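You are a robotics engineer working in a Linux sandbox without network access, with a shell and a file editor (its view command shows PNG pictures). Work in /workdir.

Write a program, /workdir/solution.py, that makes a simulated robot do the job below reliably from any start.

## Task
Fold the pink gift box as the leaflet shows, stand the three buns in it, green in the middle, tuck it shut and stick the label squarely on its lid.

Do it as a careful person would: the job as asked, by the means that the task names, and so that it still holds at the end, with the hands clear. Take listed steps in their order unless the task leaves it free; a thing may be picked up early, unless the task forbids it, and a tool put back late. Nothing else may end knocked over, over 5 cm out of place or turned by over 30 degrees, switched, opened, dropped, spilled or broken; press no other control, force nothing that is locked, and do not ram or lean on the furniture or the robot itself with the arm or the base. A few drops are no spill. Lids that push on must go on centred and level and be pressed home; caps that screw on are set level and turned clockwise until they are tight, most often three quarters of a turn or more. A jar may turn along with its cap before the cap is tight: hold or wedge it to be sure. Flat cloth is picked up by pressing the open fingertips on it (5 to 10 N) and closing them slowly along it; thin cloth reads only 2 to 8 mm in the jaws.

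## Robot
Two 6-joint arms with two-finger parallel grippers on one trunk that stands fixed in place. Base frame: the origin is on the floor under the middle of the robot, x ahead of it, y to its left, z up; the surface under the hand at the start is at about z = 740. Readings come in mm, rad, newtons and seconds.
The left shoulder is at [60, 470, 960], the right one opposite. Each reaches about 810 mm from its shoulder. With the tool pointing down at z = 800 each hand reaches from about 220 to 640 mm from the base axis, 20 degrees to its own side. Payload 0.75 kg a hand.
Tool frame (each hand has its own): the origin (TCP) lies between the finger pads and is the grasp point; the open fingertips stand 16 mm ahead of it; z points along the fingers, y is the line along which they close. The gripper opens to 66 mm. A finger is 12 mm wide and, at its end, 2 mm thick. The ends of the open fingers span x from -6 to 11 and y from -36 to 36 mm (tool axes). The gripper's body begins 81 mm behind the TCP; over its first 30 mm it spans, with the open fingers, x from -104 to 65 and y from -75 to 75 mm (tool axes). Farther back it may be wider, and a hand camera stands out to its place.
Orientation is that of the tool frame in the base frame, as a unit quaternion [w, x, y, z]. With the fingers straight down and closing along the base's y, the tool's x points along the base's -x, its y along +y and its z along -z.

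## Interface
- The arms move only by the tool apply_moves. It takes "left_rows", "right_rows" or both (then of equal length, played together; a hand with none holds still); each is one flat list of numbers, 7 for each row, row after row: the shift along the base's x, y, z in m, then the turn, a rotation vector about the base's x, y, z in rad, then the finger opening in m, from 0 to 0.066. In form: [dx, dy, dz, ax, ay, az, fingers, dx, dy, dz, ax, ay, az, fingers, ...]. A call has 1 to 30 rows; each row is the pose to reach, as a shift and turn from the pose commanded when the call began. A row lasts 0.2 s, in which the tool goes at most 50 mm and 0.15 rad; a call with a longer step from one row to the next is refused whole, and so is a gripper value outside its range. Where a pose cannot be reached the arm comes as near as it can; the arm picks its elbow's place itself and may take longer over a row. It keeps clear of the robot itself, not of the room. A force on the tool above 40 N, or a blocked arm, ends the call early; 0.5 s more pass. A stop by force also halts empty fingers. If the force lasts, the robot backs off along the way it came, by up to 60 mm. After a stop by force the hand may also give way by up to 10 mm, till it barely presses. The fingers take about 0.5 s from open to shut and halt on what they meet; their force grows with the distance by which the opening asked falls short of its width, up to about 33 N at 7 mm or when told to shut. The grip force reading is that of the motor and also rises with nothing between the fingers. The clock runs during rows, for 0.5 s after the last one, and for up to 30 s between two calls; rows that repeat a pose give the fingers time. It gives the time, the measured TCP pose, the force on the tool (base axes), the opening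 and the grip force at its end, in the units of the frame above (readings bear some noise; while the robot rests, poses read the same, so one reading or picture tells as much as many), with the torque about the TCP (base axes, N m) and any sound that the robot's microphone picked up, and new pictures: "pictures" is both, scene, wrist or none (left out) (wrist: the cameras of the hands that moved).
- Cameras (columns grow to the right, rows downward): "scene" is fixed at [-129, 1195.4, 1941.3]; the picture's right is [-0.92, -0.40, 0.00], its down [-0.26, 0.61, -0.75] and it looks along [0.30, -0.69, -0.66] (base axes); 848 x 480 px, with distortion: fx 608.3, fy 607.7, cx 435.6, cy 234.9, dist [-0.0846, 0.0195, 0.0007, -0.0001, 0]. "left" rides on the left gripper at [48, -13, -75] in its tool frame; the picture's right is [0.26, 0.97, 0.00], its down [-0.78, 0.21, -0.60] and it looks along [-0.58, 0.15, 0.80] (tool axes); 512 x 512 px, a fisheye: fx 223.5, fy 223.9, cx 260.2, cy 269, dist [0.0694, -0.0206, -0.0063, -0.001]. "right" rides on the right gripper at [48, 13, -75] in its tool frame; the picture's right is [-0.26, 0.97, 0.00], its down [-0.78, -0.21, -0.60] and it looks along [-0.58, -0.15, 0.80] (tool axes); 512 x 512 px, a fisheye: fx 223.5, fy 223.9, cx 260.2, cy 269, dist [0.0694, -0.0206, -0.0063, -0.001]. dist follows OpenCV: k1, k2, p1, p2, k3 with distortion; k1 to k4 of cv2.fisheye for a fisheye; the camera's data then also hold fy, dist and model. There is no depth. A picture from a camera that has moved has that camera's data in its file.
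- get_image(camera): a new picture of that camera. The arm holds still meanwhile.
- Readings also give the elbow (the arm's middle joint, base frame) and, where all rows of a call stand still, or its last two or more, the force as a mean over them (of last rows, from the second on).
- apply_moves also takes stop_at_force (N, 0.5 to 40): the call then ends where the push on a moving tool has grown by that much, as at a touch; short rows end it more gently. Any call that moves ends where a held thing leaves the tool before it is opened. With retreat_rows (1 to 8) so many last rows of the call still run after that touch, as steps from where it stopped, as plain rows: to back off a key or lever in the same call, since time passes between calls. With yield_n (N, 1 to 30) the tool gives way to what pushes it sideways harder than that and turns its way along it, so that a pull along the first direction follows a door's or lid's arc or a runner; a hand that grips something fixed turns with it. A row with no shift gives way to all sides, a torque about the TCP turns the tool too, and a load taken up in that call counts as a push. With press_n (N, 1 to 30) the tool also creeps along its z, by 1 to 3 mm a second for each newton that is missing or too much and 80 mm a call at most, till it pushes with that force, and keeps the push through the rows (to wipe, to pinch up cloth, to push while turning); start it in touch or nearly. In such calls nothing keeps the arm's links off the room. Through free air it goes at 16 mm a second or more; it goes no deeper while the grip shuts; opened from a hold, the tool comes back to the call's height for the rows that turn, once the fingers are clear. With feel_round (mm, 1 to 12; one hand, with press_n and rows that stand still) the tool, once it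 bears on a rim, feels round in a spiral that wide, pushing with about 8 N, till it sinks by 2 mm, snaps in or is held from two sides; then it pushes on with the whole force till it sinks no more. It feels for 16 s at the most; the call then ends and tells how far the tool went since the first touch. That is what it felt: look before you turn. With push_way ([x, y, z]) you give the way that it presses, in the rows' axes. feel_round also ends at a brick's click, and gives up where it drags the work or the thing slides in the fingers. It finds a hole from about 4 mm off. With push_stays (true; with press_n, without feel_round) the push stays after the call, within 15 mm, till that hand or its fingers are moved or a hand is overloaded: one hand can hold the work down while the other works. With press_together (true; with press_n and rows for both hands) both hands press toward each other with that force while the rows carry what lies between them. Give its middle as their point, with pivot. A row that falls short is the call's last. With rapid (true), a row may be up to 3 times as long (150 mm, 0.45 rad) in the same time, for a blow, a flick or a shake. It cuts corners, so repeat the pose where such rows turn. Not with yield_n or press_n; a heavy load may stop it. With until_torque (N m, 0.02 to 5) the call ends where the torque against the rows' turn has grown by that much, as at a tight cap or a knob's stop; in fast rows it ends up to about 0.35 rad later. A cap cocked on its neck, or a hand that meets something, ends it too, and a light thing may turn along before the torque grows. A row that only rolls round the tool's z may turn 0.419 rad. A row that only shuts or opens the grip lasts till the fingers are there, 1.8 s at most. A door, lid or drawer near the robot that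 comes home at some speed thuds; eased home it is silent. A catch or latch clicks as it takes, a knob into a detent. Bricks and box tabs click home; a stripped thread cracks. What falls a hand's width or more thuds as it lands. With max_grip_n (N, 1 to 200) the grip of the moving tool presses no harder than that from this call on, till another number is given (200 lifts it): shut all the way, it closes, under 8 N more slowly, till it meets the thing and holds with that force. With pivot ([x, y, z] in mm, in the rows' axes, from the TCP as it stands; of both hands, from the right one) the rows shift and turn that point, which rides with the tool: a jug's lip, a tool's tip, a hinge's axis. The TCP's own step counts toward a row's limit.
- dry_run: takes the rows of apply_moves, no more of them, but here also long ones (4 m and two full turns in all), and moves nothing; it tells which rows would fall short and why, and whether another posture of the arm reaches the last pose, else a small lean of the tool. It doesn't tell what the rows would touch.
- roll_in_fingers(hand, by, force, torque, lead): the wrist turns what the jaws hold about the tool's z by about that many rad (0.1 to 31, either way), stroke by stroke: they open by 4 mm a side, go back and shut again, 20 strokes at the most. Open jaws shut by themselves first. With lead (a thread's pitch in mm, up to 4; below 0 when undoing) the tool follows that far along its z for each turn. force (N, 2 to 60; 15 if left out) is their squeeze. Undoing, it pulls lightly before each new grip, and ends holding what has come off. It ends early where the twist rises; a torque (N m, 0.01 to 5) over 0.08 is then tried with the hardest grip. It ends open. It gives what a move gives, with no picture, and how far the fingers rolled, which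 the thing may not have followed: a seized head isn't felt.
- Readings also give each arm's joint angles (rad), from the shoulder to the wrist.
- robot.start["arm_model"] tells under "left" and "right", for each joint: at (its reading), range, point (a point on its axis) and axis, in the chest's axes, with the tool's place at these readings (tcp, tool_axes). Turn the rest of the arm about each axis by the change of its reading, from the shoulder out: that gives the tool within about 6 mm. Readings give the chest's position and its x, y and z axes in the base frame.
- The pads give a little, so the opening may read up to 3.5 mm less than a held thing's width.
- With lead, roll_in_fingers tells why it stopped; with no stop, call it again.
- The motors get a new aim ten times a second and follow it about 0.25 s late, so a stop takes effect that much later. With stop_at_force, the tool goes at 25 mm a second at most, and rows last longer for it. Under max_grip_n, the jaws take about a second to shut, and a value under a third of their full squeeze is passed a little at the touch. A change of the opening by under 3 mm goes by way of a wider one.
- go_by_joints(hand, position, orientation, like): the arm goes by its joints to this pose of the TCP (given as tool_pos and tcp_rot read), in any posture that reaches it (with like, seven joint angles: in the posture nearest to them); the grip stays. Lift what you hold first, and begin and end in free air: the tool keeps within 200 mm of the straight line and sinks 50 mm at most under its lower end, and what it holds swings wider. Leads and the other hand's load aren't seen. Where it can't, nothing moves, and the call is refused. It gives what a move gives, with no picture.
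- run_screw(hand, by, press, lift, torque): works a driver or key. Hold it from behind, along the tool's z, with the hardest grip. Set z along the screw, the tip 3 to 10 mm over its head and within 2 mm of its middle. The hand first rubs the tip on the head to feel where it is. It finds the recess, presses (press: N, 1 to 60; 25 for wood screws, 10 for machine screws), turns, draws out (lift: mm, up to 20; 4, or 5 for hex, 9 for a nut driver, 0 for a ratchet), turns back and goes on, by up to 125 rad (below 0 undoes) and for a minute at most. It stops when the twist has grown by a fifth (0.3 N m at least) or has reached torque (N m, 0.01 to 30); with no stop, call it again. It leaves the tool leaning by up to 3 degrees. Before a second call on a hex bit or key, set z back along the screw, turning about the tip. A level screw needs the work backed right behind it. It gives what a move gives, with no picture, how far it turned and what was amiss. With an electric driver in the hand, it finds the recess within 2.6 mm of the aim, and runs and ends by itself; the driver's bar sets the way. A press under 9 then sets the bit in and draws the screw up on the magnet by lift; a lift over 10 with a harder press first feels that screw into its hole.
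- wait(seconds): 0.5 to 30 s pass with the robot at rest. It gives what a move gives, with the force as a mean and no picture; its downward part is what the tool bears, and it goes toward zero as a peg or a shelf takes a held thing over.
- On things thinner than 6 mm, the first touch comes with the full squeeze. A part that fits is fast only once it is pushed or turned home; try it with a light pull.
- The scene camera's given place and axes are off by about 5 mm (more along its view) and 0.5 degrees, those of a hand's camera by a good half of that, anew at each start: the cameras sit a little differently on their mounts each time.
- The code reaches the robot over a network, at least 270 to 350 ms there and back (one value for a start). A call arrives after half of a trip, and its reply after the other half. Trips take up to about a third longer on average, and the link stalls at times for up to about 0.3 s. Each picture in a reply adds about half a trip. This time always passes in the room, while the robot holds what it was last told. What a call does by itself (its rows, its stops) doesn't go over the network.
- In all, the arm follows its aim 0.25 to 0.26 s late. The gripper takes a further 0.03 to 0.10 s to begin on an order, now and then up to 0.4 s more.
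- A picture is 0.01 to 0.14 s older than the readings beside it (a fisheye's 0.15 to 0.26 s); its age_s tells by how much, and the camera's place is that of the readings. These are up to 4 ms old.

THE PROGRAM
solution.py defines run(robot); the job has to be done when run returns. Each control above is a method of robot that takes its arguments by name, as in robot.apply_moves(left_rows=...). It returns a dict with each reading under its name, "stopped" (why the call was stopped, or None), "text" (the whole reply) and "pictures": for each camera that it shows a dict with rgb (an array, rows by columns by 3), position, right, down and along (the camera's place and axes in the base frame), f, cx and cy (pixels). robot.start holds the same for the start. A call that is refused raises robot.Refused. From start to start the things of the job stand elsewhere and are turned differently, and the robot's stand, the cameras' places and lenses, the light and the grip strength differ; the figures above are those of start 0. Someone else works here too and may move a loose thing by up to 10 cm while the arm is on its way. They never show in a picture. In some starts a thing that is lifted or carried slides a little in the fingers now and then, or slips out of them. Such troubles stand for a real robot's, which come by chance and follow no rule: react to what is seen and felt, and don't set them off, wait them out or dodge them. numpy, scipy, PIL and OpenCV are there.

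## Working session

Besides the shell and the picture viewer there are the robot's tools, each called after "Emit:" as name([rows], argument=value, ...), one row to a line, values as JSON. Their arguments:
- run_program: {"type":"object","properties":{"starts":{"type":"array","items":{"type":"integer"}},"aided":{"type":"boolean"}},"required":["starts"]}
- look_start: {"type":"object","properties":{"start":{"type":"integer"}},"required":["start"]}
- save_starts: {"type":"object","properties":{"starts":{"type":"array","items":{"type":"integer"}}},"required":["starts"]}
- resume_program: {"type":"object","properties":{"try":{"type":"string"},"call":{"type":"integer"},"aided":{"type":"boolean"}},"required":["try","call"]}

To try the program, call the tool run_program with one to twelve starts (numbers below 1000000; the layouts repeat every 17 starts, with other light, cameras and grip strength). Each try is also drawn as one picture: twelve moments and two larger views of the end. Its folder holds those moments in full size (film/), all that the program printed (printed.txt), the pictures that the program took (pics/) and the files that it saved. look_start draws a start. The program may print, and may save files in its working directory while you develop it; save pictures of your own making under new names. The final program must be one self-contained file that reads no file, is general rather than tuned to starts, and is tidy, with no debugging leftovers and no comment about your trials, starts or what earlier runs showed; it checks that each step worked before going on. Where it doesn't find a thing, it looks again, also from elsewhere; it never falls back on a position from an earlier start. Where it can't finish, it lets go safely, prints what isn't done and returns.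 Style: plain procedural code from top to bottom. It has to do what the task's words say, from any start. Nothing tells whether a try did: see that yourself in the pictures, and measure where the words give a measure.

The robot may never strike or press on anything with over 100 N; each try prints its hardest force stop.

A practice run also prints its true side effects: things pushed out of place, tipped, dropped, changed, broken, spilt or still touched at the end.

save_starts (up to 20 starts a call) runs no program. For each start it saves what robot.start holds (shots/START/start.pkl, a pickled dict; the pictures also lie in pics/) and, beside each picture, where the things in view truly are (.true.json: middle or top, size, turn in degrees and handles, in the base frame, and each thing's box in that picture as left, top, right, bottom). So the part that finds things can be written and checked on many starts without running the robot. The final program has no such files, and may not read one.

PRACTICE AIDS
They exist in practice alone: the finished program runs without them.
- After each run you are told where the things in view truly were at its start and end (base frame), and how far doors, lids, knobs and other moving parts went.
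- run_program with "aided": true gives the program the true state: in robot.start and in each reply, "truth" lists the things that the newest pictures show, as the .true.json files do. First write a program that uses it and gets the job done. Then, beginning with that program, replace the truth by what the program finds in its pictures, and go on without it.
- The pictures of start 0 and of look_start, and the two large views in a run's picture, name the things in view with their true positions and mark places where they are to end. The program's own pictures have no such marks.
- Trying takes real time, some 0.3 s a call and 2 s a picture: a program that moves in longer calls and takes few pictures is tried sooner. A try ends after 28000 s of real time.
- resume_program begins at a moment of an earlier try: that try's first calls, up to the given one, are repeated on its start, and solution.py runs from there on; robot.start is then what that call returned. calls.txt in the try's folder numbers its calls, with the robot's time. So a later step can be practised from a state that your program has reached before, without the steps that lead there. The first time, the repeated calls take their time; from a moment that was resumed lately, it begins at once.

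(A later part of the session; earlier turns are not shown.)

```bash
cd /workdir && cat src/60_lid.py
```

```text
# ---------------------------------------------------------------- the lid

WINGS = ("left lid wing", "right lid wing")
TUCK_PLACE = vec(342, -4, 15)


def both_hands(waypoint, *steps):
    return {hand: [waypoint(hand, *step) for step in steps] for hand in HANDS}


def wing_pinch(hand, angle, gap=0, back=0):
    R = rz(angle) @ grip_axes(90, 60, 90)
    point = vec(52.5, 92, 116) + rz(angle) @ vec(0, 21, 0) - back * R[:, 2]
    return with_folds(hand, {"left lid wing": angle}, at(hand, point, R, gap))


def wing_squeeze(hand, angle, out=0):
    """One finger behind the upright lid, the other on the wing's outside."""
    point = vec(52.5, 92 + out, 116) + rz(angle) @ vec(np.interp(angle, (30, 90), (3.5, 1.5)), 37, 0)
    point[0] -= max(W["folds"]["lid"] - 4, 0) * np.interp(angle, (90, 135), (1, 0))
    R = grip_axes(90, 65, 90)
    gap = min(np.interp(angle, (95, 125), (66, 54)) - point[0], 66)
    force = np.interp(angle, (45, 90, 140), (0, 1.6, 2.2)) * (out <= 0)
    return with_folds(hand, {"left lid wing": angle}, at(hand, point, R, gap, (0, -force, 0), -np.sign(R[0, 1])))


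def bend_wings():
    arrive(both_hands(wing_pinch, (0, 50, 60), (0,), (45,), (88,)))
    W["doubts"] |= set(WINGS)
    move_both(both_hands(wing_pinch, (0, 50), (0,)), hold=3)
    where("left", "wings pinched"); where("right")  # DEV
    move_both(both_hands(wing_pinch, *zip(np.linspace(0, 88, 12))), hold=10)
    where("left", "wings bent"); where("right")  # DEV
    move_both(both_hands(wing_pinch, *zip(np.linspace(88, 48, 6)), (48, 30), (48, 30), (48, 30, 55)))
    W["folds"].update(dict.fromkeys(WINGS, 47))


def crease_wings(peak=142):
    start = min(50, *[W["folds"][wing] for wing in WINGS])
    paths = both_hands(wing_squeeze, (start, 35), (start, 8), *zip(np.linspace(start, peak, 12)), (peak, -6))
    arrive(paths)
    W["doubts"] |= set(WINGS)
    move_both(paths, speed=40)
    where("left", "wings squeezed"); where("right")  # DEV
    rest(6)
    R = grip_axes(90, 65, 90)
    move_both({hand: [wing_squeeze(hand, a, 1) for a in np.linspace(peak, 100, 4)]
               + [at(hand, (27, y, 116), R, 66) for y in (100, 160)] for hand in HANDS}, speed=60)
    W["folds"].update(dict.fromkeys(WINGS, 87))


def flap_pinch(angle, gap=0, back=0):
    R = ry(-angle) @ grip_axes(90, 57, 90)
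    point = vec(52.5 + angle / 15, 0, 158.5) + ry(-angle) @ vec(0, 0, 27) - back * R[:, 2]
    return with_folds("right", {"tuck flap": angle}, at("right", point, R, gap, -UP * (gap == 0) * angle / 20))


def bend_flap(peak=100):
    arrive({"right": [flap_pinch(0, 50, 60)] + [flap_pinch(a) for a in np.linspace(0, peak, 5)]})
    W["doubts"].add("tuck flap")
    move("right", flap_pinch(0, 50), flap_pinch(0), hold=3)
    where("right", "flap pinched")  # DEV
    move("right", *[flap_pinch(a) for a in np.linspace(0, peak, 12)], hold=5)
    where("right", "flap bent")  # DEV
    move("right", *[flap_pinch(a) for a in np.linspace(peak, 54, 6)],
         flap_pinch(54, 1), flap_pinch(54, 30), flap_pinch(54, 30), flap_pinch(54, 30, 60))
    W["folds"]["tuck flap"] = 50


def lid_axes(lid, lean):
    return ry(-lean) @ grip_axes(90, max(40 - lid / 1.5, 4), 90)


def lid_cage(lid, flap, reach, more=0, off=0):
    """The right hand astride the lid's front corner: one fingertip on the tuck flap, one on the lid."""
    folds = {"back wall": 90, "lid": lid, "tuck flap": flap}
    R = lid_axes(lid, np.clip(lid + flap / 2 - 86, -6, 26))
    front = -np.sign(R[0, 1])
    (shift, P), L = panel_frame("tuck flap", folds), panel_frame("lid", folds)[1]
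    point = shift + P @ vec(208.5 + reach, 0, -1.5)
    gap = ((point - vec(51.5, 0, 60)) @ L[:, 2] + 3 - max(flap - 85, 0) / 10) / max(front * R[:, 1] @ L[:, 2], 0.1)
    push = P[:, 2] * (1.8 * max(flap - 52, 0) / reach + more) + L[:, 2] * lid / 35
    gap = np.clip(gap + np.interp(lid, (0, 8, 30), (14, 4, 0)) + 2 * off, 0, 66)
    return with_folds("right", folds, at("right", point - off * P[:, 2], R, gap, push * (off == 0), front))


def on_lid(lid, lean, gap, press=0, off=0):
    folds = {"back wall": 90, "lid": lid, "tuck flap": 100}
    (shift, P), R = panel_frame("lid", folds), lid_axes(lid, lean)
    return with_folds("right", folds, at("right", shift + P @ vec(166, 0, -1.5 - off), R, gap, P[:, 2] * press, np.sign(R[0, 1])))


def back_stop(force=0, off=0):
    return at("left", (57 + off, 8, 48 + off), grip_axes(44, 58, 330), 0, (-force, 0, 0))


def lag(hand):
    return in_box(hand, tip(hand)[0]) - in_box(hand, goal(hand)[0])


def lower_lid():
    """Break the lid's stiff crease. The fingertip bears down near the flap's root, so that the box stays put."""
    lid = W["folds"]["lid"]
    down = [lid_cage(lid, 52, 17, 0, off) for off in (20, 6, 0)]
    down += [lid_cage(a, np.interp(a, (22, 45), (84, 76)), 17) for a in np.linspace(lid + 5, 45, 6)]
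    further = [lid_cage(*step) for step in np.linspace((45, 76, 17), (56, 66, 17), 3)]
    travel({"left": [back_stop(0, 30), back_stop()]})
    arrive({"right": down + further})
    W["doubts"].add("lid")
    move("right", *down[1:], speed=50)
    where("right", "lid down")  # DEV
    if lag("right") @ (1, 0, 1) > 12:
        raise Trouble("the lid does not come down")
    move("right", *further, speed=50)
    where("right", "lid bent")  # DEV
    rest(5)
    move("right", *[lid_cage(a, 52, 17, 0, off) for a, off in ((54, 1), (45, 2), (36, 4), (29, 8), (27, 30))], speed=50)
    W["folds"].update({"lid": 32, "tuck flap": 54})


def tuck_flap():
    """Curl the flap of the half-shut lid under, and lead it in behind the front wall."""
    def curl(steps, more, hold=0):
        move_both({"right": [lid_cage(*step, more) for step in steps],
                   "left": [back_stop(max(step[1] - 75, 0) / 18 + more) for step in steps]}, speed=40, hold=hold)
        where("right", "curl"); where("left")  # DEV

    lid = W["folds"]["lid"]
    start, half_shut, curled, tucked = (lid, 52, 36), (max(lid, 44), 68, 36), (47, 113, 35), (67, 111, 33)
    down = [lid_cage(*start, 0, off) for off in (20, 6)]
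    down += [lid_cage(*step) for step in np.linspace(start, half_shut, 4)]
    travel({"left": [back_stop(0, 30), back_stop()]})
    arrive({"right": down + [lid_cage(*tucked)]})
    move("left", back_stop())
    where("left", "stop")  # DEV
    W["doubts"] |= {"lid", "tuck flap"}
    move("right", *down[1:], speed=50)
    where("right", "half shut")  # DEV
    curl(np.linspace(half_shut, curled, 8), 0.3)
    # The soft arms give way to the flap; they push harder until they are as close together as they should be.
    more = 0.3
    while more < 1 and lag("left")[0] - lag("right")[0] > 3:
        more += 0.3
        curl([curled], more, 1)
    curl(np.linspace(curled, tucked, 5), more)
    gap = W["right"]["gap"]
    steps = ((72, 20, gap), (77, 10, gap + 4), (83, 0, gap + 13))
    move_both({"right": [on_lid(*step, 3.5) for step in steps], "left": [back_stop()]}, speed=40)


def press_lid():
    move("right", on_lid(90, -5, 66, 3.5), on_lid(91, -5, 66, 6), speed=40)
    where("right", "shut")  # DEV
    rest(8)
    move("right", *[on_lid(90, -5, 66, 0, off) for off in (0, 10, 40, 100)], speed=50)
    W["folds"].update({"lid": 91, "tuck flap": 88})


def on_flank(hand, off, force=0):
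    R = grip_axes(62, 66, 95) if hand == "left" else grip_axes(108, 33, 100)
    return at(hand, (-5, 108 + off, 44 + off / 2), R, 0, (0, -force, 0))


def shift_box(place):
    """Slide the box to a place between both hands."""
    arrive(both_hands(on_flank, (35,), (0,)))
    move_both(both_hands(on_flank, (2,), (0, 3)), speed=50)
    steps = riding(place, lambda: both_hands(on_flank, (0, 3)))
    move_both({hand: [step[hand][0] for step in steps] for hand in HANDS}, speed=60, hold=1)
    where("left", "shifted"); where("right")  # DEV
    move_both(both_hands(on_flank, (0,), (35,)), speed=50)


def centre_for_lid():
    """Bring the box back to where both hands reach its lid; bent wings bar a grip on the side walls."""
    if max(W["folds"][wing] for wing in WINGS) < 20:
        centre_tray(28, 8)
        return
    for _ in range(3):
        if is_off(TUCK_PLACE, *((12, 4) if W["attempt"] else (22, 5))):
            shift_box(TUCK_PLACE)
            locate("right", 1)


def demand_wings(low):
    for hand in HANDS:
        W["doubts"] = {hand + " lid wing"}
        locate(hand, 1)
    for wing in WINGS:
        demand(wing, low)


def fold_lid():
    """Bend the tuck flap and both wings of the upright lid."""
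    centre_for_lid()
    if W["folds"]["tuck flap"] < 35:
        park("left")
        bend_flap()
        locate("right")
        demand("tuck flap", 35)
    if min(W["folds"][wing] for wing in WINGS) < 30:
        bend_wings()
        demand_wings(30)
    if min(W["folds"][wing] for wing in WINGS) < 85:
        crease_wings()
        demand_wings(85 - W["attempt"])


def shut_lid():
    if W["folds"]["lid"] < 22:
        if W["attempt"]:
            centre_for_lid()
            crease_wings()
            demand_wings(78)
        centre_for_lid()
        lower_lid()
        locate("right")
        demand("lid", 22)
    if W["folds"]["lid"] < 68:
        centre_for_lid()
        tuck_flap()
        press_lid()
        move("left", back_stop(0, 5), back_stop(0, 40), speed=50)
        park("left")
    elif W["folds"]["lid"] < 78:
        path = [on_lid(W["folds"]["lid"], -5, 66, 0, off) for off in (40, 4)]
        arrive({"right": path})
        move("right", path[1])
        press_lid()
    W["doubts"] = {"lid", "tuck flap"}
    locate("right")
    demand("lid", 78)
    W["folds"].update({"lid": 91, "tuck flap": 88})
```

```bash
cd /workdir && cat dev/e51.py && cat b.sh && cat src/75_run.py && cat dev/from.txt
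```

```text
def adopt(robot):
    restore(robot, '/workdir/runs/081_start106/mark_lid_355.pkl')
    for hand in HANDS:
        arm = W[hand]
        arm.update(drift=0, trim=np.zeros(6), goal=arm["q"], way=np.zeros(6), push=np.zeros(3), gap=66 * (hand == 'right'))
        arm["command"] = command_for(hand, arm["q"], np.zeros(6), np.zeros(3))
    look('scene'); tlocate()
    p, R = tip('right')
    for y in (30, 60): travel({'left': [back_stop(0, 10 + y / 3)], 'right': [pose(p + (0, -y, 5), R)]})
_move = move
def move(hand, *path, **k):
    if len(path) < 80: return _move(hand, *path, **k)
    for p in path:
        _move(hand, p, **k); where('right', str(np.round(list(p['folds'].values())[1:])))
def dev(robot):
    adopt(robot)
    W['folds']['tuck flap'] = 49
    try: lower_lid(); locate('right'); tuck_flap(); press_lid()
    finally:
        for l in open('log.txt'): _print(l[:120].rstrip())
#!/bin/bash
# dev build: b.sh experiment.py
cd /workdir; cat src/[1-7]*.py src/80_dev.py > dev/sol.py; cat dev/sol.py dev/$1 > solution.py; python3 -m py_compile solution.py


# ---------------------------------------------------------------- the job

def survey():
    """Find the blank and the label, and a place for the blank where the right hand has room beside the feeder."""
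    calibrate()
    survey_label()
    place = W["place"]
    for y in range(45, 96, 5):
        W["place"] = vec(372, y, 0)
        if all(clearance("right", q, W["things"]["feeder"]) > 10
               for point in scoop_path("right") for q in postures("right", point["p"], point["R"])):
            break
    W["first place"], W["place"] = W["place"], place
    print("side y", W["first place"]); tlocate_off()  # DEV


def back_off():
    """Stop pressing, stand a held bun down, let go of the card, and get both hands clear."""
    if holds_bun():
        stand_bun(*W["bun's place"])
    W.pop("bun's place", None)
    for hand in sorted(HANDS, key=lambda hand: W[hand]["push"][2], reverse=True):
        p, R = goal(hand)
        gap = 0 if has_label(hand) else min(W["reply"][hand + "_finger_gap"] + 14, 66)
        play({hand: [(W[hand]["goal"], width, np.zeros(3)) for width in (W[hand]["gap"], gap)]}, hold=4, max_grip_n=200)
        for way in (40 * UP - 70 * R[:, 2], 90 * UP, 30 * UP):
            try:
                move(hand, pose(p + way), speed=70)
                break
            except Trouble:
                continue
    for hand in HANDS:
        park(hand)


def persist(step):
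    """Do a step; when it goes wrong, back off, look at the box afresh and try again. Tells whether it is done."""
    for attempt in range(8):
        W["attempt"] = attempt
        try:
            if attempt:
                back_off()
            if attempt and step is not survey:
                locate(HANDS[attempt == 2], 2)
            step()
            return True
        except (Trouble, W["robot"].Refused) as trouble:
            print("Trouble:", trouble)
    return False


STEPS = (("find the blank and the label", survey),
         ("make room for the folding", clear_buns),
         ("fold the front wall", fold_front_wall),
         ("fold the back wall", fold_back_wall),
         ("fold the right side", lambda: fold_side("right")),
         ("fold the left side", lambda: fold_side("left")),
         ("stand the buns in the box", box_buns),
         ("fold the lid's flap and wings", fold_lid),
         ("tuck the box shut", shut_lid),
         ("stick the label on", stick_label))


def run(robot):
    begin(robot)
    note_cameras()
    for k, (_, step) in enumerate(STEPS):
        if not persist(step):
            print("Not done:", "; ".join(name for name, _ in STEPS[k:]))
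            break
    try:
        back_off()
    except (Trouble, robot.Refused) as trouble:
        print("The hands may not be clear:", trouble)
077
```

```bash
cd /workdir && ./b.sh e51.py && echo ok
```

```text
ok
```

Emit:
resume_program(try="080_start106", call=403, aided=true)

```text
start 106: the program ran to its end; ended at 1140 s after 24 calls; force stops 0; side effects: none; picture: runs/095_start106/film.png
truly, at the start (base frame, mm): pink gift box middle [341.0, 26.0, 741.0], turned -123.0 degrees; purple cased bun middle [258.0, 278.0, 759.0], turned -66.0 degrees; green cased bun middle [381.0, 345.0, 759.0], turned -43.0 degrees; purple cased bun middle [499.0, 321.0, 759.0], turned 49.0 degrees; order label middle [452.0, -350.0, 815.0], turned -93.0 degrees; pink gift box right back ear middle [339.0, -120.0, 741.0], turned to 0.0 degrees (shut 90.0, open 0.0); pink gift box right outer wall middle [268.0, -85.0, 741.0], turned to -0.0 degrees (shut 90.0, open 0.0); pink gift box back wall middle [408.0, -18.0, 741.0], turned to -0.0 degrees (shut 90.0, open 0.0); pink gift box right lid wing middle [412.0, -156.0, 741.0], turned to 0.0 degrees (shut 90.0, open 0.0); pink gift box right wall top middle [250.0, -112.0, 741.0], turned to -0.0 degrees (shut 90.0, open 0.0); pink gift box right inner wall middle [233.0, -138.0, 741.0], turned to 0.0 degrees (shut 90.0, open 0.0); pink gift box lid middle [474.0, -62.0, 741.0], turned to -0.0 degrees (shut 90.0, open 0.0); pink gift box right front ear middle [207.0, -33.0, 741.0], turned to -0.0 degrees (shut 90.0, open 0.0); pink gift box front wall middle [274.0, 70.0, 741.0], turned to 0.0 degrees (shut 90.0, open 0.0); pink gift box tuck flap middle [537.0, -103.0, 741.0], turned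 to -0.0 degrees (shut 90.0, open 0.0); pink gift box left back ear middle [474.0, 85.0, 741.0], turned to 0.0 degrees (shut 90.0, open 0.0)
truly, at the end (base frame, mm): pink gift box middle [335.0, -6.0, 741.0], turned -77.0 degrees; order label middle [452.0, -350.0, 815.0], turned -93.0 degrees; pink gift box back wall middle [384.0, 5.0, 771.0], turned to 91.3 degrees (shut 90.0, open 0.0); pink gift box lid middle [335.0, -6.0, 797.0], turned to 91.3 degrees (shut 90.0, open 0.0); pink gift box left wall top middle [312.0, 91.0, 800.0], turned to 89.8 degrees (shut 90.0, open 0.0); pink gift box left inner wall middle [313.0, 88.0, 771.0], turned to 89.5 degrees (shut 90.0, open 0.0); pink gift box left outer wall middle [312.0, 95.0, 771.0], turned to 89.5 degrees (shut 90.0, open 0.0); pink gift box tuck flap middle [287.0, -17.0, 769.0], turned to 88.1 degrees (shut 90.0, open 0.0); pink gift box front wall middle [282.0, -18.0, 770.0], turned to 85.5 degrees (shut 90.0, open 0.0); pink gift box right lid wing middle [356.0, -96.0, 776.0], turned to 88.9 degrees (shut 90.0, open 0.0); pink gift box right inner wall middle [356.0, -100.0, 771.0], turned to 87.6 degrees (shut 90.0, open 0.0); pink gift box right wall top middle [357.0, -104.0, 799.0], turned to 91.6 degrees (shut 90.0, open 0.0); pink gift box right outer wall middle [358.0, -107.0, 771.0], turned to 89.5 degrees (shut 90.0, open 0.0); pink gift box right front ear middle [326.0, -111.0, 771.0], turned to 89.4 degrees (shut 90.0, open 0.0); leaflet middle [749.0, 19.0, 873.0], turned -95.0 degrees; label feeder middle [500.0, -352.0, 777.0], turned -93.0 degrees
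truly, parts that move: pink gift box right back ear turns from 90 (shut) to 0 (open) degrees: 0 at the start, 0 to 0 on the way, 0 at the end; pink gift box right outer wall turns from 90 (shut) to 0 (open) degrees: -0 at the start, -0 to 89.5 on the way, 89.5 at the end; pink gift box back wall turns from 90 (shut) to 0 (open) degrees: -0 at the start, -0 to 91.3 on the way, 91.3 at the end; pink gift box right lid wing turns from 90 (shut) to 0 (open) degrees: 0 at the start, 0 to 88.9 on the way, 88.9 at the end; pink gift box right wall top turns from 90 (shut) to 0 (open) degrees: -0 at the start, -0 to 91.8 on the way, 91.6 at the end; pink gift box right inner wall turns from 90 (shut) to 0 (open) degrees: 0 at the start, 0 to 87.6 on the way, 87.6 at the end; pink gift box lid turns from 90 (shut) to 0 (open) degrees: -0 at the start, -0.3 to 91.3 on the way, 91.3 at the end; pink gift box right front ear turns from 90 (shut) to 0 (open) degrees: -0 at the start, -0 to 89.4 on the way, 89.4 at the end
[356] tight travel left (np.float64(2.6552785825511815), (0, 0, 0)) 1.9527705505343071 19.463826331980336
[361] see a 1 q0.67 [344 -14  15] err [  2.9 -10.5   0.7] s5.7 TF=50/60~2
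[362] lid down r miss 1.2 0.3 -0.4 F 1.0 0.6 4.7 g 28.3 | 349 -5 741 h14 t0 BW=91 FW=86 LIW=89 LLW=88 LOW=90 LWT=90 L=42
[363] lid bent r miss 0.6 1.0 -1.5 F 3.6 -3.3 1.2 g 31.6 | 348 -5 741 h14 t0 L=53 TF=79
[366] see r 1 q0.72 [336  -4  14] err [-1.4  0.6  0.2] s2.0 L=32/30~3 TF=54/72~3
[368] see r 2 q0.77 [336  -3  14] err [-0.6  0.9  0.2] s1.0 L=29/30~1 TF=54/72~3
[371] see a 1 q0.59 [337  -5  14] err [-0.  -0.2  0.4] s2.0 TF=54/72~2
[372] stop l miss 1.1 1.1 -0.1 F 1.0 -1.2 1.0 g 0.0 | 345 -6 741 h14 t0 L=30 RIW=88 TF=72
[373] half shut r miss -1.4 -1.7 0.3 F -2.2 4.5 1.7 g 55.4 | 345 -6 741 h14 t0 L=42
[374] curl r miss 2.1 1.5 -2.1 F 0.9 -4.9 0.7 g 39.2 | 343 -6 741 h14 t0 L=47 TF=122
[374]  l miss -2.3 -0.2 -0.4 F 5.8 -2.2 -1.4 g 0.0 | 343 -6 741 h14 t0
[375] curl r miss 9.1 4.2 2.7 F -1.3 -1.1 6.6 g 41.3 | 341 -8 741 h14 t0 L=58 TF=132
[375]  l miss -5.3 -1.1 -0.3 F 6.0 -4.1 -2.4 g 0.0 | 341 -8 741 h14 t0
[377] shut r miss 1.5 1.2 -1.7 F -0.1 -0.2 9.2 g 65.9 | 335 -6 741 h13 t0 LLW=89 L=91 RLW=89 TF=88
```

```bash
cd /workdir && python3 dev/build.py /workdir/solution.py && cp solution.py tidy_v2.py && wc solution.py && awk 'length>140' solution.py | wc -l && grep -n -i -E "DEV|truth|open\(|pickle|tlocate|where\(\"" solution.py | head; python3 -m pyflakes solution.py 2>/dev/null | head
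```

```text
2194 lines; undefined set() unused set() long 0
 2194 13219 96364 solution.py
0
```

Emit:
run_program(starts=[112,113,114,115,116,117,118,119,120,121,122,123])

```text
start 112: the program ran to its end; ended at 1169 s after 477 calls; force stops 0; side effects: none; picture: runs/096_start112/film.png
truly, at the start (base frame, mm): pink gift box middle [363.0, 11.0, 741.0], turned -58.0 degrees; purple cased bun middle [266.0, 315.0, 759.0], turned -114.0 degrees; green cased bun middle [395.0, 295.0, 759.0], turned -13.0 degrees; purple cased bun middle [519.0, 283.0, 759.0], turned 43.0 degrees; order label middle [502.0, -403.0, 815.0], turned -58.0 degrees; pink gift box right front ear middle [361.0, -135.0, 741.0], turned to -0.0 degrees (shut 90.0, open 0.0); pink gift box left lid wing middle [437.0, 192.0, 741.0], turned to 0.0 degrees (shut 90.0, open 0.0); pink gift box front wall middle [295.0, -32.0, 741.0], turned to 0.0 degrees (shut 90.0, open 0.0); pink gift box right outer wall middle [433.0, -101.0, 741.0], turned to -0.0 degrees (shut 90.0, open 0.0); pink gift box right wall top middle [451.0, -128.0, 741.0], turned to -0.0 degrees (shut 90.0, open 0.0); pink gift box right inner wall middle [468.0, -155.0, 741.0], turned to -0.0 degrees (shut 90.0, open 0.0); pink gift box left back ear middle [364.0, 157.0, 741.0], turned to 0.0 degrees (shut 90.0, open 0.0); pink gift box right back ear middle [495.0, -50.0, 741.0], turned to 0.0 degrees (shut 90.0, open 0.0); pink gift box back wall middle [431.0, 54.0, 741.0], turned to -0.0 degrees (shut 90.0, open 0.0); pink gift box tuck flap middle [561.0, 137.0, 741.0], turned to -0.0 degrees (shut 90.0, open 0.0); pink gift box lid middle [498.0, 96.0, 741.0], turned to -0.0 degrees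 (shut 90.0, open 0.0)
truly, at the end (base frame, mm): order label middle [353.0, -40.0, 799.0], turned -74.0 degrees; label feeder middle [543.0, -377.0, 777.0], turned -58.0 degrees; pink gift box right wall top middle [364.0, -98.0, 800.0], turned to 85.5 degrees (shut 90.0, open 0.0); pink gift box right front ear middle [333.0, -106.0, 771.0], turned to 89.4 degrees (shut 90.0, open 0.0); pink gift box left wall top middle [308.0, 95.0, 799.0], turned to 90.8 degrees (shut 90.0, open 0.0); pink gift box right outer wall middle [364.0, -101.0, 771.0], turned to 89.5 degrees (shut 90.0, open 0.0); pink gift box right inner wall middle [362.0, -94.0, 772.0], turned to 93.7 degrees (shut 90.0, open 0.0); pink gift box right lid wing middle [362.0, -90.0, 776.0], turned to 89.0 degrees (shut 90.0, open 0.0); pink gift box left outer wall middle [307.0, 98.0, 771.0], turned to 89.5 degrees (shut 90.0, open 0.0); pink gift box left inner wall middle [309.0, 91.0, 771.0], turned to 88.5 degrees (shut 90.0, open 0.0); pink gift box left lid wing middle [311.0, 87.0, 776.0], turned to 88.9 degrees (shut 90.0, open 0.0); pink gift box front wall middle [284.0, -17.0, 770.0], turned to 85.4 degrees (shut 90.0, open 0.0); pink gift box lid middle [336.0, -2.0, 797.0], turned to 91.3 degrees (shut 90.0, open 0.0); pink gift box tuck flap middle [289.0, -15.0, 769.0], turned to 88.1 degrees (shut 90.0, open 0.0); pink gift box back wall middle [385.0, 13.0, 771.0], turned to 91.3 degrees (shut 90.0, open 0.0)
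truly, parts that move: pink gift box right front ear turns from 90 (shut) to 0 (open) degrees: -0 at the start, -28.1 to 141 on the way, 89.4 at the end; pink gift box left lid wing turns from 90 (shut) to 0 (open) degrees: 0 at the start, -11.1 to 150.7 on the way, 88.9 at the end; pink gift box front wall turns from 90 (shut) to 0 (open) degrees: 0 at the start, 0 to 148.7 on the way, 85.4 at the end; pink gift box right outer wall turns from 90 (shut) to 0 (open) degrees: -0 at the start, -1.1 to 93 on the way, 89.5 at the end; pink gift box right wall top turns from 90 (shut) to 0 (open) degrees: -0 at the start, -0 to 88.9 on the way, 85.5 at the end; pink gift box right inner wall turns from 90 (shut) to 0 (open) degrees: -0 at the start, -0 to 107.9 on the way, 93.7 at the end; pink gift box left back ear turns from 90 (shut) to 0 (open) degrees: 0 at the start, -19 to 141.8 on the way, 89.5 at the end; pink gift box right back ear turns from 90 (shut) to 0 (open) degrees: 0 at the start, -7.2 to 133 on the way, 89.5 at the end
Trouble: a bun has slipped in the fingers
Trouble: the arm stopped: stopped in row 1 (left hand): the held thing left the tool; the commanded pose is now the measured one
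Trouble: a bun has slipped in the fingers

start 113: the program ran to its end; ended at 1261 s after 497 calls; force stops 0; side effects: none; picture: runs/096_start113/film.png
truly, at the start (base frame, mm): pink gift box middle [353.0, -25.0, 741.0], turned -116.0 degrees; purple cased bun middle [320.0, 222.0, 759.0], turned -67.0 degrees; green cased bun middle [539.0, 208.0, 759.0], turned -63.0 degrees; purple cased bun middle [427.0, 380.0, 759.0], turned 7.0 degrees; order label middle [294.0, -323.0, 815.0], turned -107.0 degrees; pink gift box right outer wall middle [295.0, -144.0, 741.0], turned to -0.0 degrees (shut 90.0, open 0.0); pink gift box right back ear middle [371.0, -169.0, 741.0], turned to 0.0 degrees (shut 90.0, open 0.0); pink gift box back wall middle [425.0, -60.0, 741.0], turned to -0.0 degrees (shut 90.0, open 0.0); pink gift box right wall top middle [281.0, -173.0, 741.0], turned to -0.0 degrees (shut 90.0, open 0.0); pink gift box right front ear middle [228.0, -100.0, 741.0], turned to -0.0 degrees (shut 90.0, open 0.0); pink gift box front wall middle [280.0, 10.0, 741.0], turned to 0.0 degrees (shut 90.0, open 0.0); pink gift box right inner wall middle [267.0, -201.0, 741.0], turned to -0.0 degrees (shut 90.0, open 0.0); pink gift box right lid wing middle [447.0, -196.0, 741.0], turned to 0.0 degrees (shut 90.0, open 0.0); pink gift box left inner wall middle [438.0, 152.0, 741.0], turned to -0.0 degrees (shut 90.0, open 0.0); pink gift box lid middle [496.0, -94.0, 741.0], turned to -0.0 degrees (shut 90.0, open 0.0); pink gift box left wall top middle [425.0, 124.0, 741.0], turned to -0.0 degrees (shut 90.0, open 0.0)
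truly, at the end (base frame, mm): order label middle [367.0, -56.0, 799.0], turned -75.0 degrees; label feeder middle [340.0, -338.0, 777.0], turned -107.0 degrees; pink gift box right wall top middle [379.0, -114.0, 799.0], turned to 91.4 degrees (shut 90.0, open 0.0); pink gift box right front ear middle [348.0, -122.0, 771.0], turned to 89.4 degrees (shut 90.0, open 0.0); pink gift box right outer wall middle [379.0, -117.0, 771.0], turned to 89.5 degrees (shut 90.0, open 0.0); pink gift box left wall top middle [325.0, 79.0, 800.0], turned to 88.8 degrees (shut 90.0, open 0.0); pink gift box right inner wall middle [378.0, -110.0, 771.0], turned to 87.9 degrees (shut 90.0, open 0.0); pink gift box right lid wing middle [378.0, -106.0, 776.0], turned to 89.6 degrees (shut 90.0, open 0.0); pink gift box left outer wall middle [324.0, 83.0, 771.0], turned to 89.5 degrees (shut 90.0, open 0.0); pink gift box left inner wall middle [326.0, 76.0, 771.0], turned to 90.5 degrees (shut 90.0, open 0.0); pink gift box left lid wing middle [329.0, 72.0, 776.0], turned to 88.9 degrees (shut 90.0, open 0.0); pink gift box left front ear middle [295.0, 71.0, 771.0], turned to 89.4 degrees (shut 90.0, open 0.0); pink gift box front wall middle [300.0, -31.0, 770.0], turned to 85.5 degrees (shut 90.0, open 0.0); pink gift box tuck flap middle [305.0, -30.0, 769.0], turned to 87.7 degrees (shut 90.0, open 0.0); pink gift box lid middle [352.0, -17.0, 797.0], turned to 91.7 degrees (shut 90.0, open 0.0); pink gift box back wall middle [401.0, -4.0, 771.0], turned to 90.9 degrees (shut 90.0, open 0.0)
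truly, parts that move: pink gift box right outer wall turns from 90 (shut) to 0 (open) degrees: -0 at the start, -0.3 to 93.1 on the way, 89.5 at the end; pink gift box right back ear turns from 90 (shut) to 0 (open) degrees: 0 at the start, -7.3 to 133.8 on the way, 89.4 at the end; pink gift box back wall turns from 90 (shut) to 0 (open) degrees: -0 at the start, -0.1 to 144.4 on the way, 90.9 at the end; pink gift box right wall top turns from 90 (shut) to 0 (open) degrees: -0 at the start, -0 to 98 on the way, 91.4 at the end; pink gift box right front ear turns from 90 (shut) to 0 (open) degrees: -0 at the start, -30 to 141.1 on the way, 89.4 at the end; pink gift box front wall turns from 90 (shut) to 0 (open) degrees: 0 at the start, 0 to 149.1 on the way, 85.5 at the end; pink gift box right inner wall turns from 90 (shut) to 0 (open) degrees: -0 at the start, -0 to 108.2 on the way, 87.9 at the end; pink gift box right lid wing turns from 90 (shut) to 0 (open) degrees: 0 at the start, 0 to 152.1 on the way, 89.6 at the end
Trouble: the arm stopped: stopped in row 5 (left hand): the held thing left the tool; the commanded pose is now the measured one
Trouble: a bun has slipped from the fingers
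Trouble: the left lid wing stands at 83 degrees

start 114: the program ran to its end; ended at 1250 s after 481 calls; force stops 0; side effects: none; picture: runs/096_start114/film.png
truly, at the start (base frame, mm): pink gift box middle [348.0, 46.0, 741.0], turned -92.0 degrees; purple cased bun middle [249.0, 354.0, 759.0], turned -103.0 degrees; green cased bun middle [384.0, 368.0, 759.0], turned -31.0 degrees; purple cased bun middle [484.0, 258.0, 759.0], turned 42.0 degrees; order label middle [466.0, -341.0, 815.0], turned -102.0 degrees; pink gift box right outer wall middle [343.0, -86.0, 741.0], turned to -0.0 degrees (shut 90.0, open 0.0); pink gift box right wall top middle [342.0, -118.0, 741.0], turned to -0.0 degrees (shut 90.0, open 0.0); pink gift box right back ear middle [422.0, -79.0, 741.0], turned to 0.0 degrees (shut 90.0, open 0.0); pink gift box right front ear middle [264.0, -73.0, 741.0], turned to -0.0 degrees (shut 90.0, open 0.0); pink gift box left inner wall middle [355.0, 243.0, 741.0], turned to -0.0 degrees (shut 90.0, open 0.0); pink gift box right inner wall middle [341.0, -150.0, 741.0], turned to -0.0 degrees (shut 90.0, open 0.0); pink gift box back wall middle [429.0, 44.0, 741.0], turned to -0.0 degrees (shut 90.0, open 0.0); pink gift box front wall middle [268.0, 49.0, 741.0], turned to 0.0 degrees (shut 90.0, open 0.0); pink gift box left wall top middle [354.0, 211.0, 741.0], turned to -0.0 degrees (shut 90.0, open 0.0); pink gift box right lid wing middle [503.0, -72.0, 741.0], turned to 0.0 degrees (shut 90.0, open 0.0); pink gift box left outer wall middle [353.0, 179.0, 741.0], turned to -0.0 degrees (shut 90.0, open 0.0)
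truly, at the end (base frame, mm): order label middle [354.0, -42.0, 799.0], turned -76.0 degrees; label feeder middle [513.0, -350.0, 777.0], turned -102.0 degrees; pink gift box right wall top middle [361.0, -101.0, 799.0], turned to 92.1 degrees (shut 90.0, open 0.0); pink gift box left wall top middle [312.0, 93.0, 800.0], turned to 85.8 degrees (shut 90.0, open 0.0); pink gift box right front ear middle [330.0, -109.0, 771.0], turned to 89.4 degrees (shut 90.0, open 0.0); pink gift box right outer wall middle [362.0, -104.0, 771.0], turned to 89.5 degrees (shut 90.0, open 0.0); pink gift box right inner wall middle [360.0, -97.0, 771.0], turned to 87.2 degrees (shut 90.0, open 0.0); pink gift box right lid wing middle [360.0, -93.0, 776.0], turned to 88.9 degrees (shut 90.0, open 0.0); pink gift box left outer wall middle [311.0, 97.0, 771.0], turned to 89.5 degrees (shut 90.0, open 0.0); pink gift box left inner wall middle [313.0, 90.0, 772.0], turned to 93.5 degrees (shut 90.0, open 0.0); pink gift box left lid wing middle [315.0, 86.0, 776.0], turned to 89.0 degrees (shut 90.0, open 0.0); pink gift box left front ear middle [281.0, 85.0, 771.0], turned to 89.4 degrees (shut 90.0, open 0.0); pink gift box front wall middle [284.0, -17.0, 770.0], turned to 84.7 degrees (shut 90.0, open 0.0); pink gift box lid middle [337.0, -4.0, 797.0], turned to 91.4 degrees (shut 90.0, open 0.0); pink gift box tuck flap middle [289.0, -16.0, 769.0], turned to 88.0 degrees (shut 90.0, open 0.0); pink gift box back wall middle [386.0, 9.0, 771.0], turned to 91.2 degrees (shut 90.0, open 0.0)
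truly, parts that move: pink gift box right outer wall turns from 90 (shut) to 0 (open) degrees: -0 at the start, -0.3 to 93 on the way, 89.5 at the end; pink gift box right wall top turns from 90 (shut) to 0 (open) degrees: -0 at the start, -0.3 to 97.7 on the way, 92.1 at the end; pink gift box right back ear turns from 90 (shut) to 0 (open) degrees: 0 at the start, -6.9 to 134.2 on the way, 89.4 at the end; pink gift box right front ear turns from 90 (shut) to 0 (open) degrees: -0 at the start, -27.8 to 139.1 on the way, 89.4 at the end; pink gift box left inner wall turns from 90 (shut) to 0 (open) degrees: -0 at the start, -0.1 to 105.7 on the way, 93.5 at the end; pink gift box right inner wall turns from 90 (shut) to 0 (open) degrees: -0 at the start, -0.1 to 108.7 on the way, 87.2 at the end; pink gift box back wall turns from 90 (shut) to 0 (open) degrees: -0 at the start, -0.1 to 144.3 on the way, 91.2 at the end; pink gift box front wall turns from 90 (shut) to 0 (open) degrees: 0 at the start, 0 to 148.4 on the way, 84.7 at the end
Trouble: a bun is no longer where it was
Trouble: the back wall stands at 80 degrees

start 115: the program ran to its end; ended at 1114 s after 428 calls; force stops 0; side effects: none; picture: runs/096_start115/film.png
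truly, at the start (base frame, mm): pink gift box middle [329.0, -10.0, 741.0], turned -91.0 degrees; purple cased bun middle [317.0, 340.0, 759.0], turned -96.0 degrees; green cased bun middle [407.0, 286.0, 759.0], turned -58.0 degrees; purple cased bun middle [541.0, 355.0, 759.0], turned 31.0 degrees; order label middle [541.0, -348.0, 815.0], turned -105.0 degrees; pink gift box front wall middle [249.0, -8.0, 741.0], turned to 0.0 degrees (shut 90.0, open 0.0); pink gift box right front ear middle [248.0, -131.0, 741.0], turned to -0.0 degrees (shut 90.0, open 0.0); pink gift box right outer wall middle [327.0, -142.0, 741.0], turned to -0.0 degrees (shut 90.0, open 0.0); pink gift box right wall top middle [326.0, -175.0, 741.0], turned to -0.0 degrees (shut 90.0, open 0.0); pink gift box left inner wall middle [333.0, 186.0, 741.0], turned to -0.0 degrees (shut 90.0, open 0.0); pink gift box back wall middle [410.0, -12.0, 741.0], turned to -0.0 degrees (shut 90.0, open 0.0); pink gift box right back ear middle [406.0, -134.0, 741.0], turned to 0.0 degrees (shut 90.0, open 0.0); pink gift box left wall top middle [333.0, 155.0, 741.0], turned to -0.0 degrees (shut 90.0, open 0.0); pink gift box right inner wall middle [325.0, -206.0, 741.0], turned to -0.0 degrees (shut 90.0, open 0.0); pink gift box left outer wall middle [332.0, 123.0, 741.0], turned to -0.0 degrees (shut 90.0, open 0.0); pink gift box left back ear middle [411.0, 111.0, 741.0], turned to 0.0 degrees (shut 90.0, open 0.0)
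truly, at the end (base frame, mm): order label middle [352.0, -44.0, 799.0], turned -75.0 degrees; pink gift box right wall top middle [363.0, -102.0, 800.0], turned to 89.9 degrees (shut 90.0, open 0.0); pink gift box left wall top middle [309.0, 91.0, 800.0], turned to 87.8 degrees (shut 90.0, open 0.0); pink gift box right front ear middle [333.0, -110.0, 771.0], turned to 89.4 degrees (shut 90.0, open 0.0); pink gift box right outer wall middle [364.0, -105.0, 771.0], turned to 89.5 degrees (shut 90.0, open 0.0); pink gift box left outer wall middle [308.0, 94.0, 771.0], turned to 89.5 degrees (shut 90.0, open 0.0); pink gift box right inner wall middle [362.0, -98.0, 771.0], turned to 89.4 degrees (shut 90.0, open 0.0); pink gift box right lid wing middle [362.0, -94.0, 776.0], turned to 89.1 degrees (shut 90.0, open 0.0); pink gift box left inner wall middle [310.0, 87.0, 772.0], turned to 91.5 degrees (shut 90.0, open 0.0); pink gift box left lid wing middle [312.0, 84.0, 776.0], turned to 89.4 degrees (shut 90.0, open 0.0); pink gift box left front ear middle [279.0, 83.0, 771.0], turned to 89.4 degrees (shut 90.0, open 0.0); label feeder middle [587.0, -360.0, 777.0], turned -105.0 degrees; pink gift box front wall middle [284.0, -20.0, 770.0], turned to 85.3 degrees (shut 90.0, open 0.0); pink gift box lid middle [336.0, -5.0, 797.0], turned to 91.4 degrees (shut 90.0, open 0.0); pink gift box tuck flap middle [289.0, -19.0, 769.0], turned to 88.1 degrees (shut 90.0, open 0.0); pink gift box back wall middle [385.0, 8.0, 771.0], turned to 91.3 degrees (shut 90.0, open 0.0)
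truly, parts that move: pink gift box front wall turns from 90 (shut) to 0 (open) degrees: 0 at the start, 0 to 148.9 on the way, 85.3 at the end; pink gift box right front ear turns from 90 (shut) to 0 (open) degrees: -0 at the start, -29.2 to 141.2 on the way, 89.4 at the end; pink gift box right outer wall turns from 90 (shut) to 0 (open) degrees: -0 at the start, -0.4 to 93.1 on the way, 89.5 at the end; pink gift box right wall top turns from 90 (shut) to 0 (open) degrees: -0 at the start, -0 to 98.1 on the way, 89.9 at the end; pink gift box left inner wall turns from 90 (shut) to 0 (open) degrees: -0 at the start, -0 to 108.6 on the way, 91.5 at the end; pink gift box back wall turns from 90 (shut) to 0 (open) degrees: -0 at the start, -0.1 to 143.5 on the way, 91.3 at the end; pink gift box right back ear turns from 90 (shut) to 0 (open) degrees: 0 at the start, -4.9 to 133.7 on the way, 89.4 at the end; pink gift box left wall top turns from 90 (shut) to 0 (open) degrees: -0 at the start, -0.1 to 98.1 on the way, 87.8 at the end

start 116: the program ran to its end; ended at 1133 s after 435 calls; force stops 0; side effects: none; picture: runs/096_start116/film.png
truly, at the start (base frame, mm): pink gift box middle [381.0, -13.0, 741.0], turned -84.0 degrees; purple cased bun middle [249.0, 345.0, 759.0], turned -76.0 degrees; green cased bun middle [286.0, 241.0, 759.0], turned -73.0 degrees; purple cased bun middle [504.0, 379.0, 759.0], turned -22.0 degrees; order label middle [528.0, -334.0, 815.0], turned -82.0 degrees; pink gift box front wall middle [302.0, -21.0, 741.0], turned to 0.0 degrees (shut 90.0, open 0.0); pink gift box right front ear middle [316.0, -143.0, 741.0], turned to -0.0 degrees (shut 90.0, open 0.0); pink gift box right outer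 wall middle [396.0, -144.0, 741.0], turned to -0.0 degrees (shut 90.0, open 0.0); pink gift box right wall top middle [400.0, -176.0, 741.0], turned to -0.0 degrees (shut 90.0, open 0.0); pink gift box back wall middle [461.0, -4.0, 741.0], turned to -0.0 degrees (shut 90.0, open 0.0); pink gift box right back ear middle [473.0, -125.0, 741.0], turned to 0.0 degrees (shut 90.0, open 0.0); pink gift box right inner wall middle [403.0, -208.0, 741.0], turned to -0.0 degrees (shut 90.0, open 0.0); pink gift box left front ear middle [289.0, 100.0, 741.0], turned to -0.0 degrees (shut 90.0, open 0.0); pink gift box left outer wall middle [367.0, 119.0, 741.0], turned to -0.0 degrees (shut 90.0, open 0.0); pink gift box lid middle [540.0, 5.0, 741.0], turned to -0.0 degrees (shut 90.0, open 0.0); pink gift box right lid wing middle [553.0, -107.0, 741.0], turned to 0.0 degrees (shut 90.0, open 0.0)
truly, at the end (base frame, mm): order label middle [363.0, -39.0, 799.0], turned -73.0 degrees; pink gift box left wall top middle [316.0, 97.0, 800.0], turned to 89.9 degrees (shut 90.0, open 0.0); pink gift box right wall top middle [376.0, -94.0, 799.0], turned to 91.9 degrees (shut 90.0, open 0.0); pink gift box left outer wall middle [315.0, 100.0, 771.0], turned to 89.5 degrees (shut 90.0, open 0.0); pink gift box right front ear middle [347.0, -104.0, 770.0], turned to 89.4 degrees (shut 90.0, open 0.0); pink gift box left inner wall middle [317.0, 93.0, 771.0], turned to 89.3 degrees (shut 90.0, open 0.0); pink gift box left lid wing middle [319.0, 89.0, 776.0], turned to 89.6 degrees (shut 90.0, open 0.0); label feeder middle [576.0, -327.0, 777.0], turned -82.0 degrees; pink gift box right outer wall middle [377.0, -97.0, 771.0], turned to 89.5 degrees (shut 90.0, open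 0.0); pink gift box right inner wall middle [375.0, -91.0, 771.0], turned to 87.4 degrees (shut 90.0, open 0.0); pink gift box right lid wing middle [375.0, -86.0, 776.0], turned to 89.3 degrees (shut 90.0, open 0.0); pink gift box front wall middle [295.0, -15.0, 770.0], turned to 86.5 degrees (shut 90.0, open 0.0); pink gift box tuck flap middle [299.0, -14.0, 769.0], turned to 88.1 degrees (shut 90.0, open 0.0); pink gift box lid middle [346.0, 1.0, 797.0], turned to 91.3 degrees (shut 90.0, open 0.0); pink gift box back wall middle [394.0, 17.0, 771.0], turned to 91.3 degrees (shut 90.0, open 0.0)
truly, parts that move: pink gift box front wall turns from 90 (shut) to 0 (open) degrees: 0 at the start, 0 to 149.6 on the way, 86.5 at the end; pink gift box right front ear turns from 90 (shut) to 0 (open) degrees: -0 at the start, -32.4 to 140.8 on the way, 89.4 at the end; pink gift box right outer wall turns from 90 (shut) to 0 (open) degrees: -0 at the start, -0.2 to 92.9 on the way, 89.5 at the end; pink gift box right wall top turns from 90 (shut) to 0 (open) degrees: -0 at the start, -0.6 to 98 on the way, 91.9 at the end; pink gift box back wall turns from 90 (shut) to 0 (open) degrees: -0 at the start, -0.1 to 145.2 on the way, 91.3 at the end; pink gift box right back ear turns from 90 (shut) to 0 (open) degrees: 0 at the start, -8.7 to 133.1 on the way, 89.4 at the end; pink gift box right inner wall turns from 90 (shut) to 0 (open) degrees: -0 at the start, -0.1 to 109.8 on the way, 87.4 at the end; pink gift box left front ear turns from 90 (shut) to 0 (open) degrees: -0 at the start, -32.4 to 143 on the way, 89.4 at the end
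Trouble: a bun is no longer where it was

start 117: the program ran to its end; ended at 1286 s after 495 calls; force stops 0; side effects: none; picture: runs/096_start117/film.png
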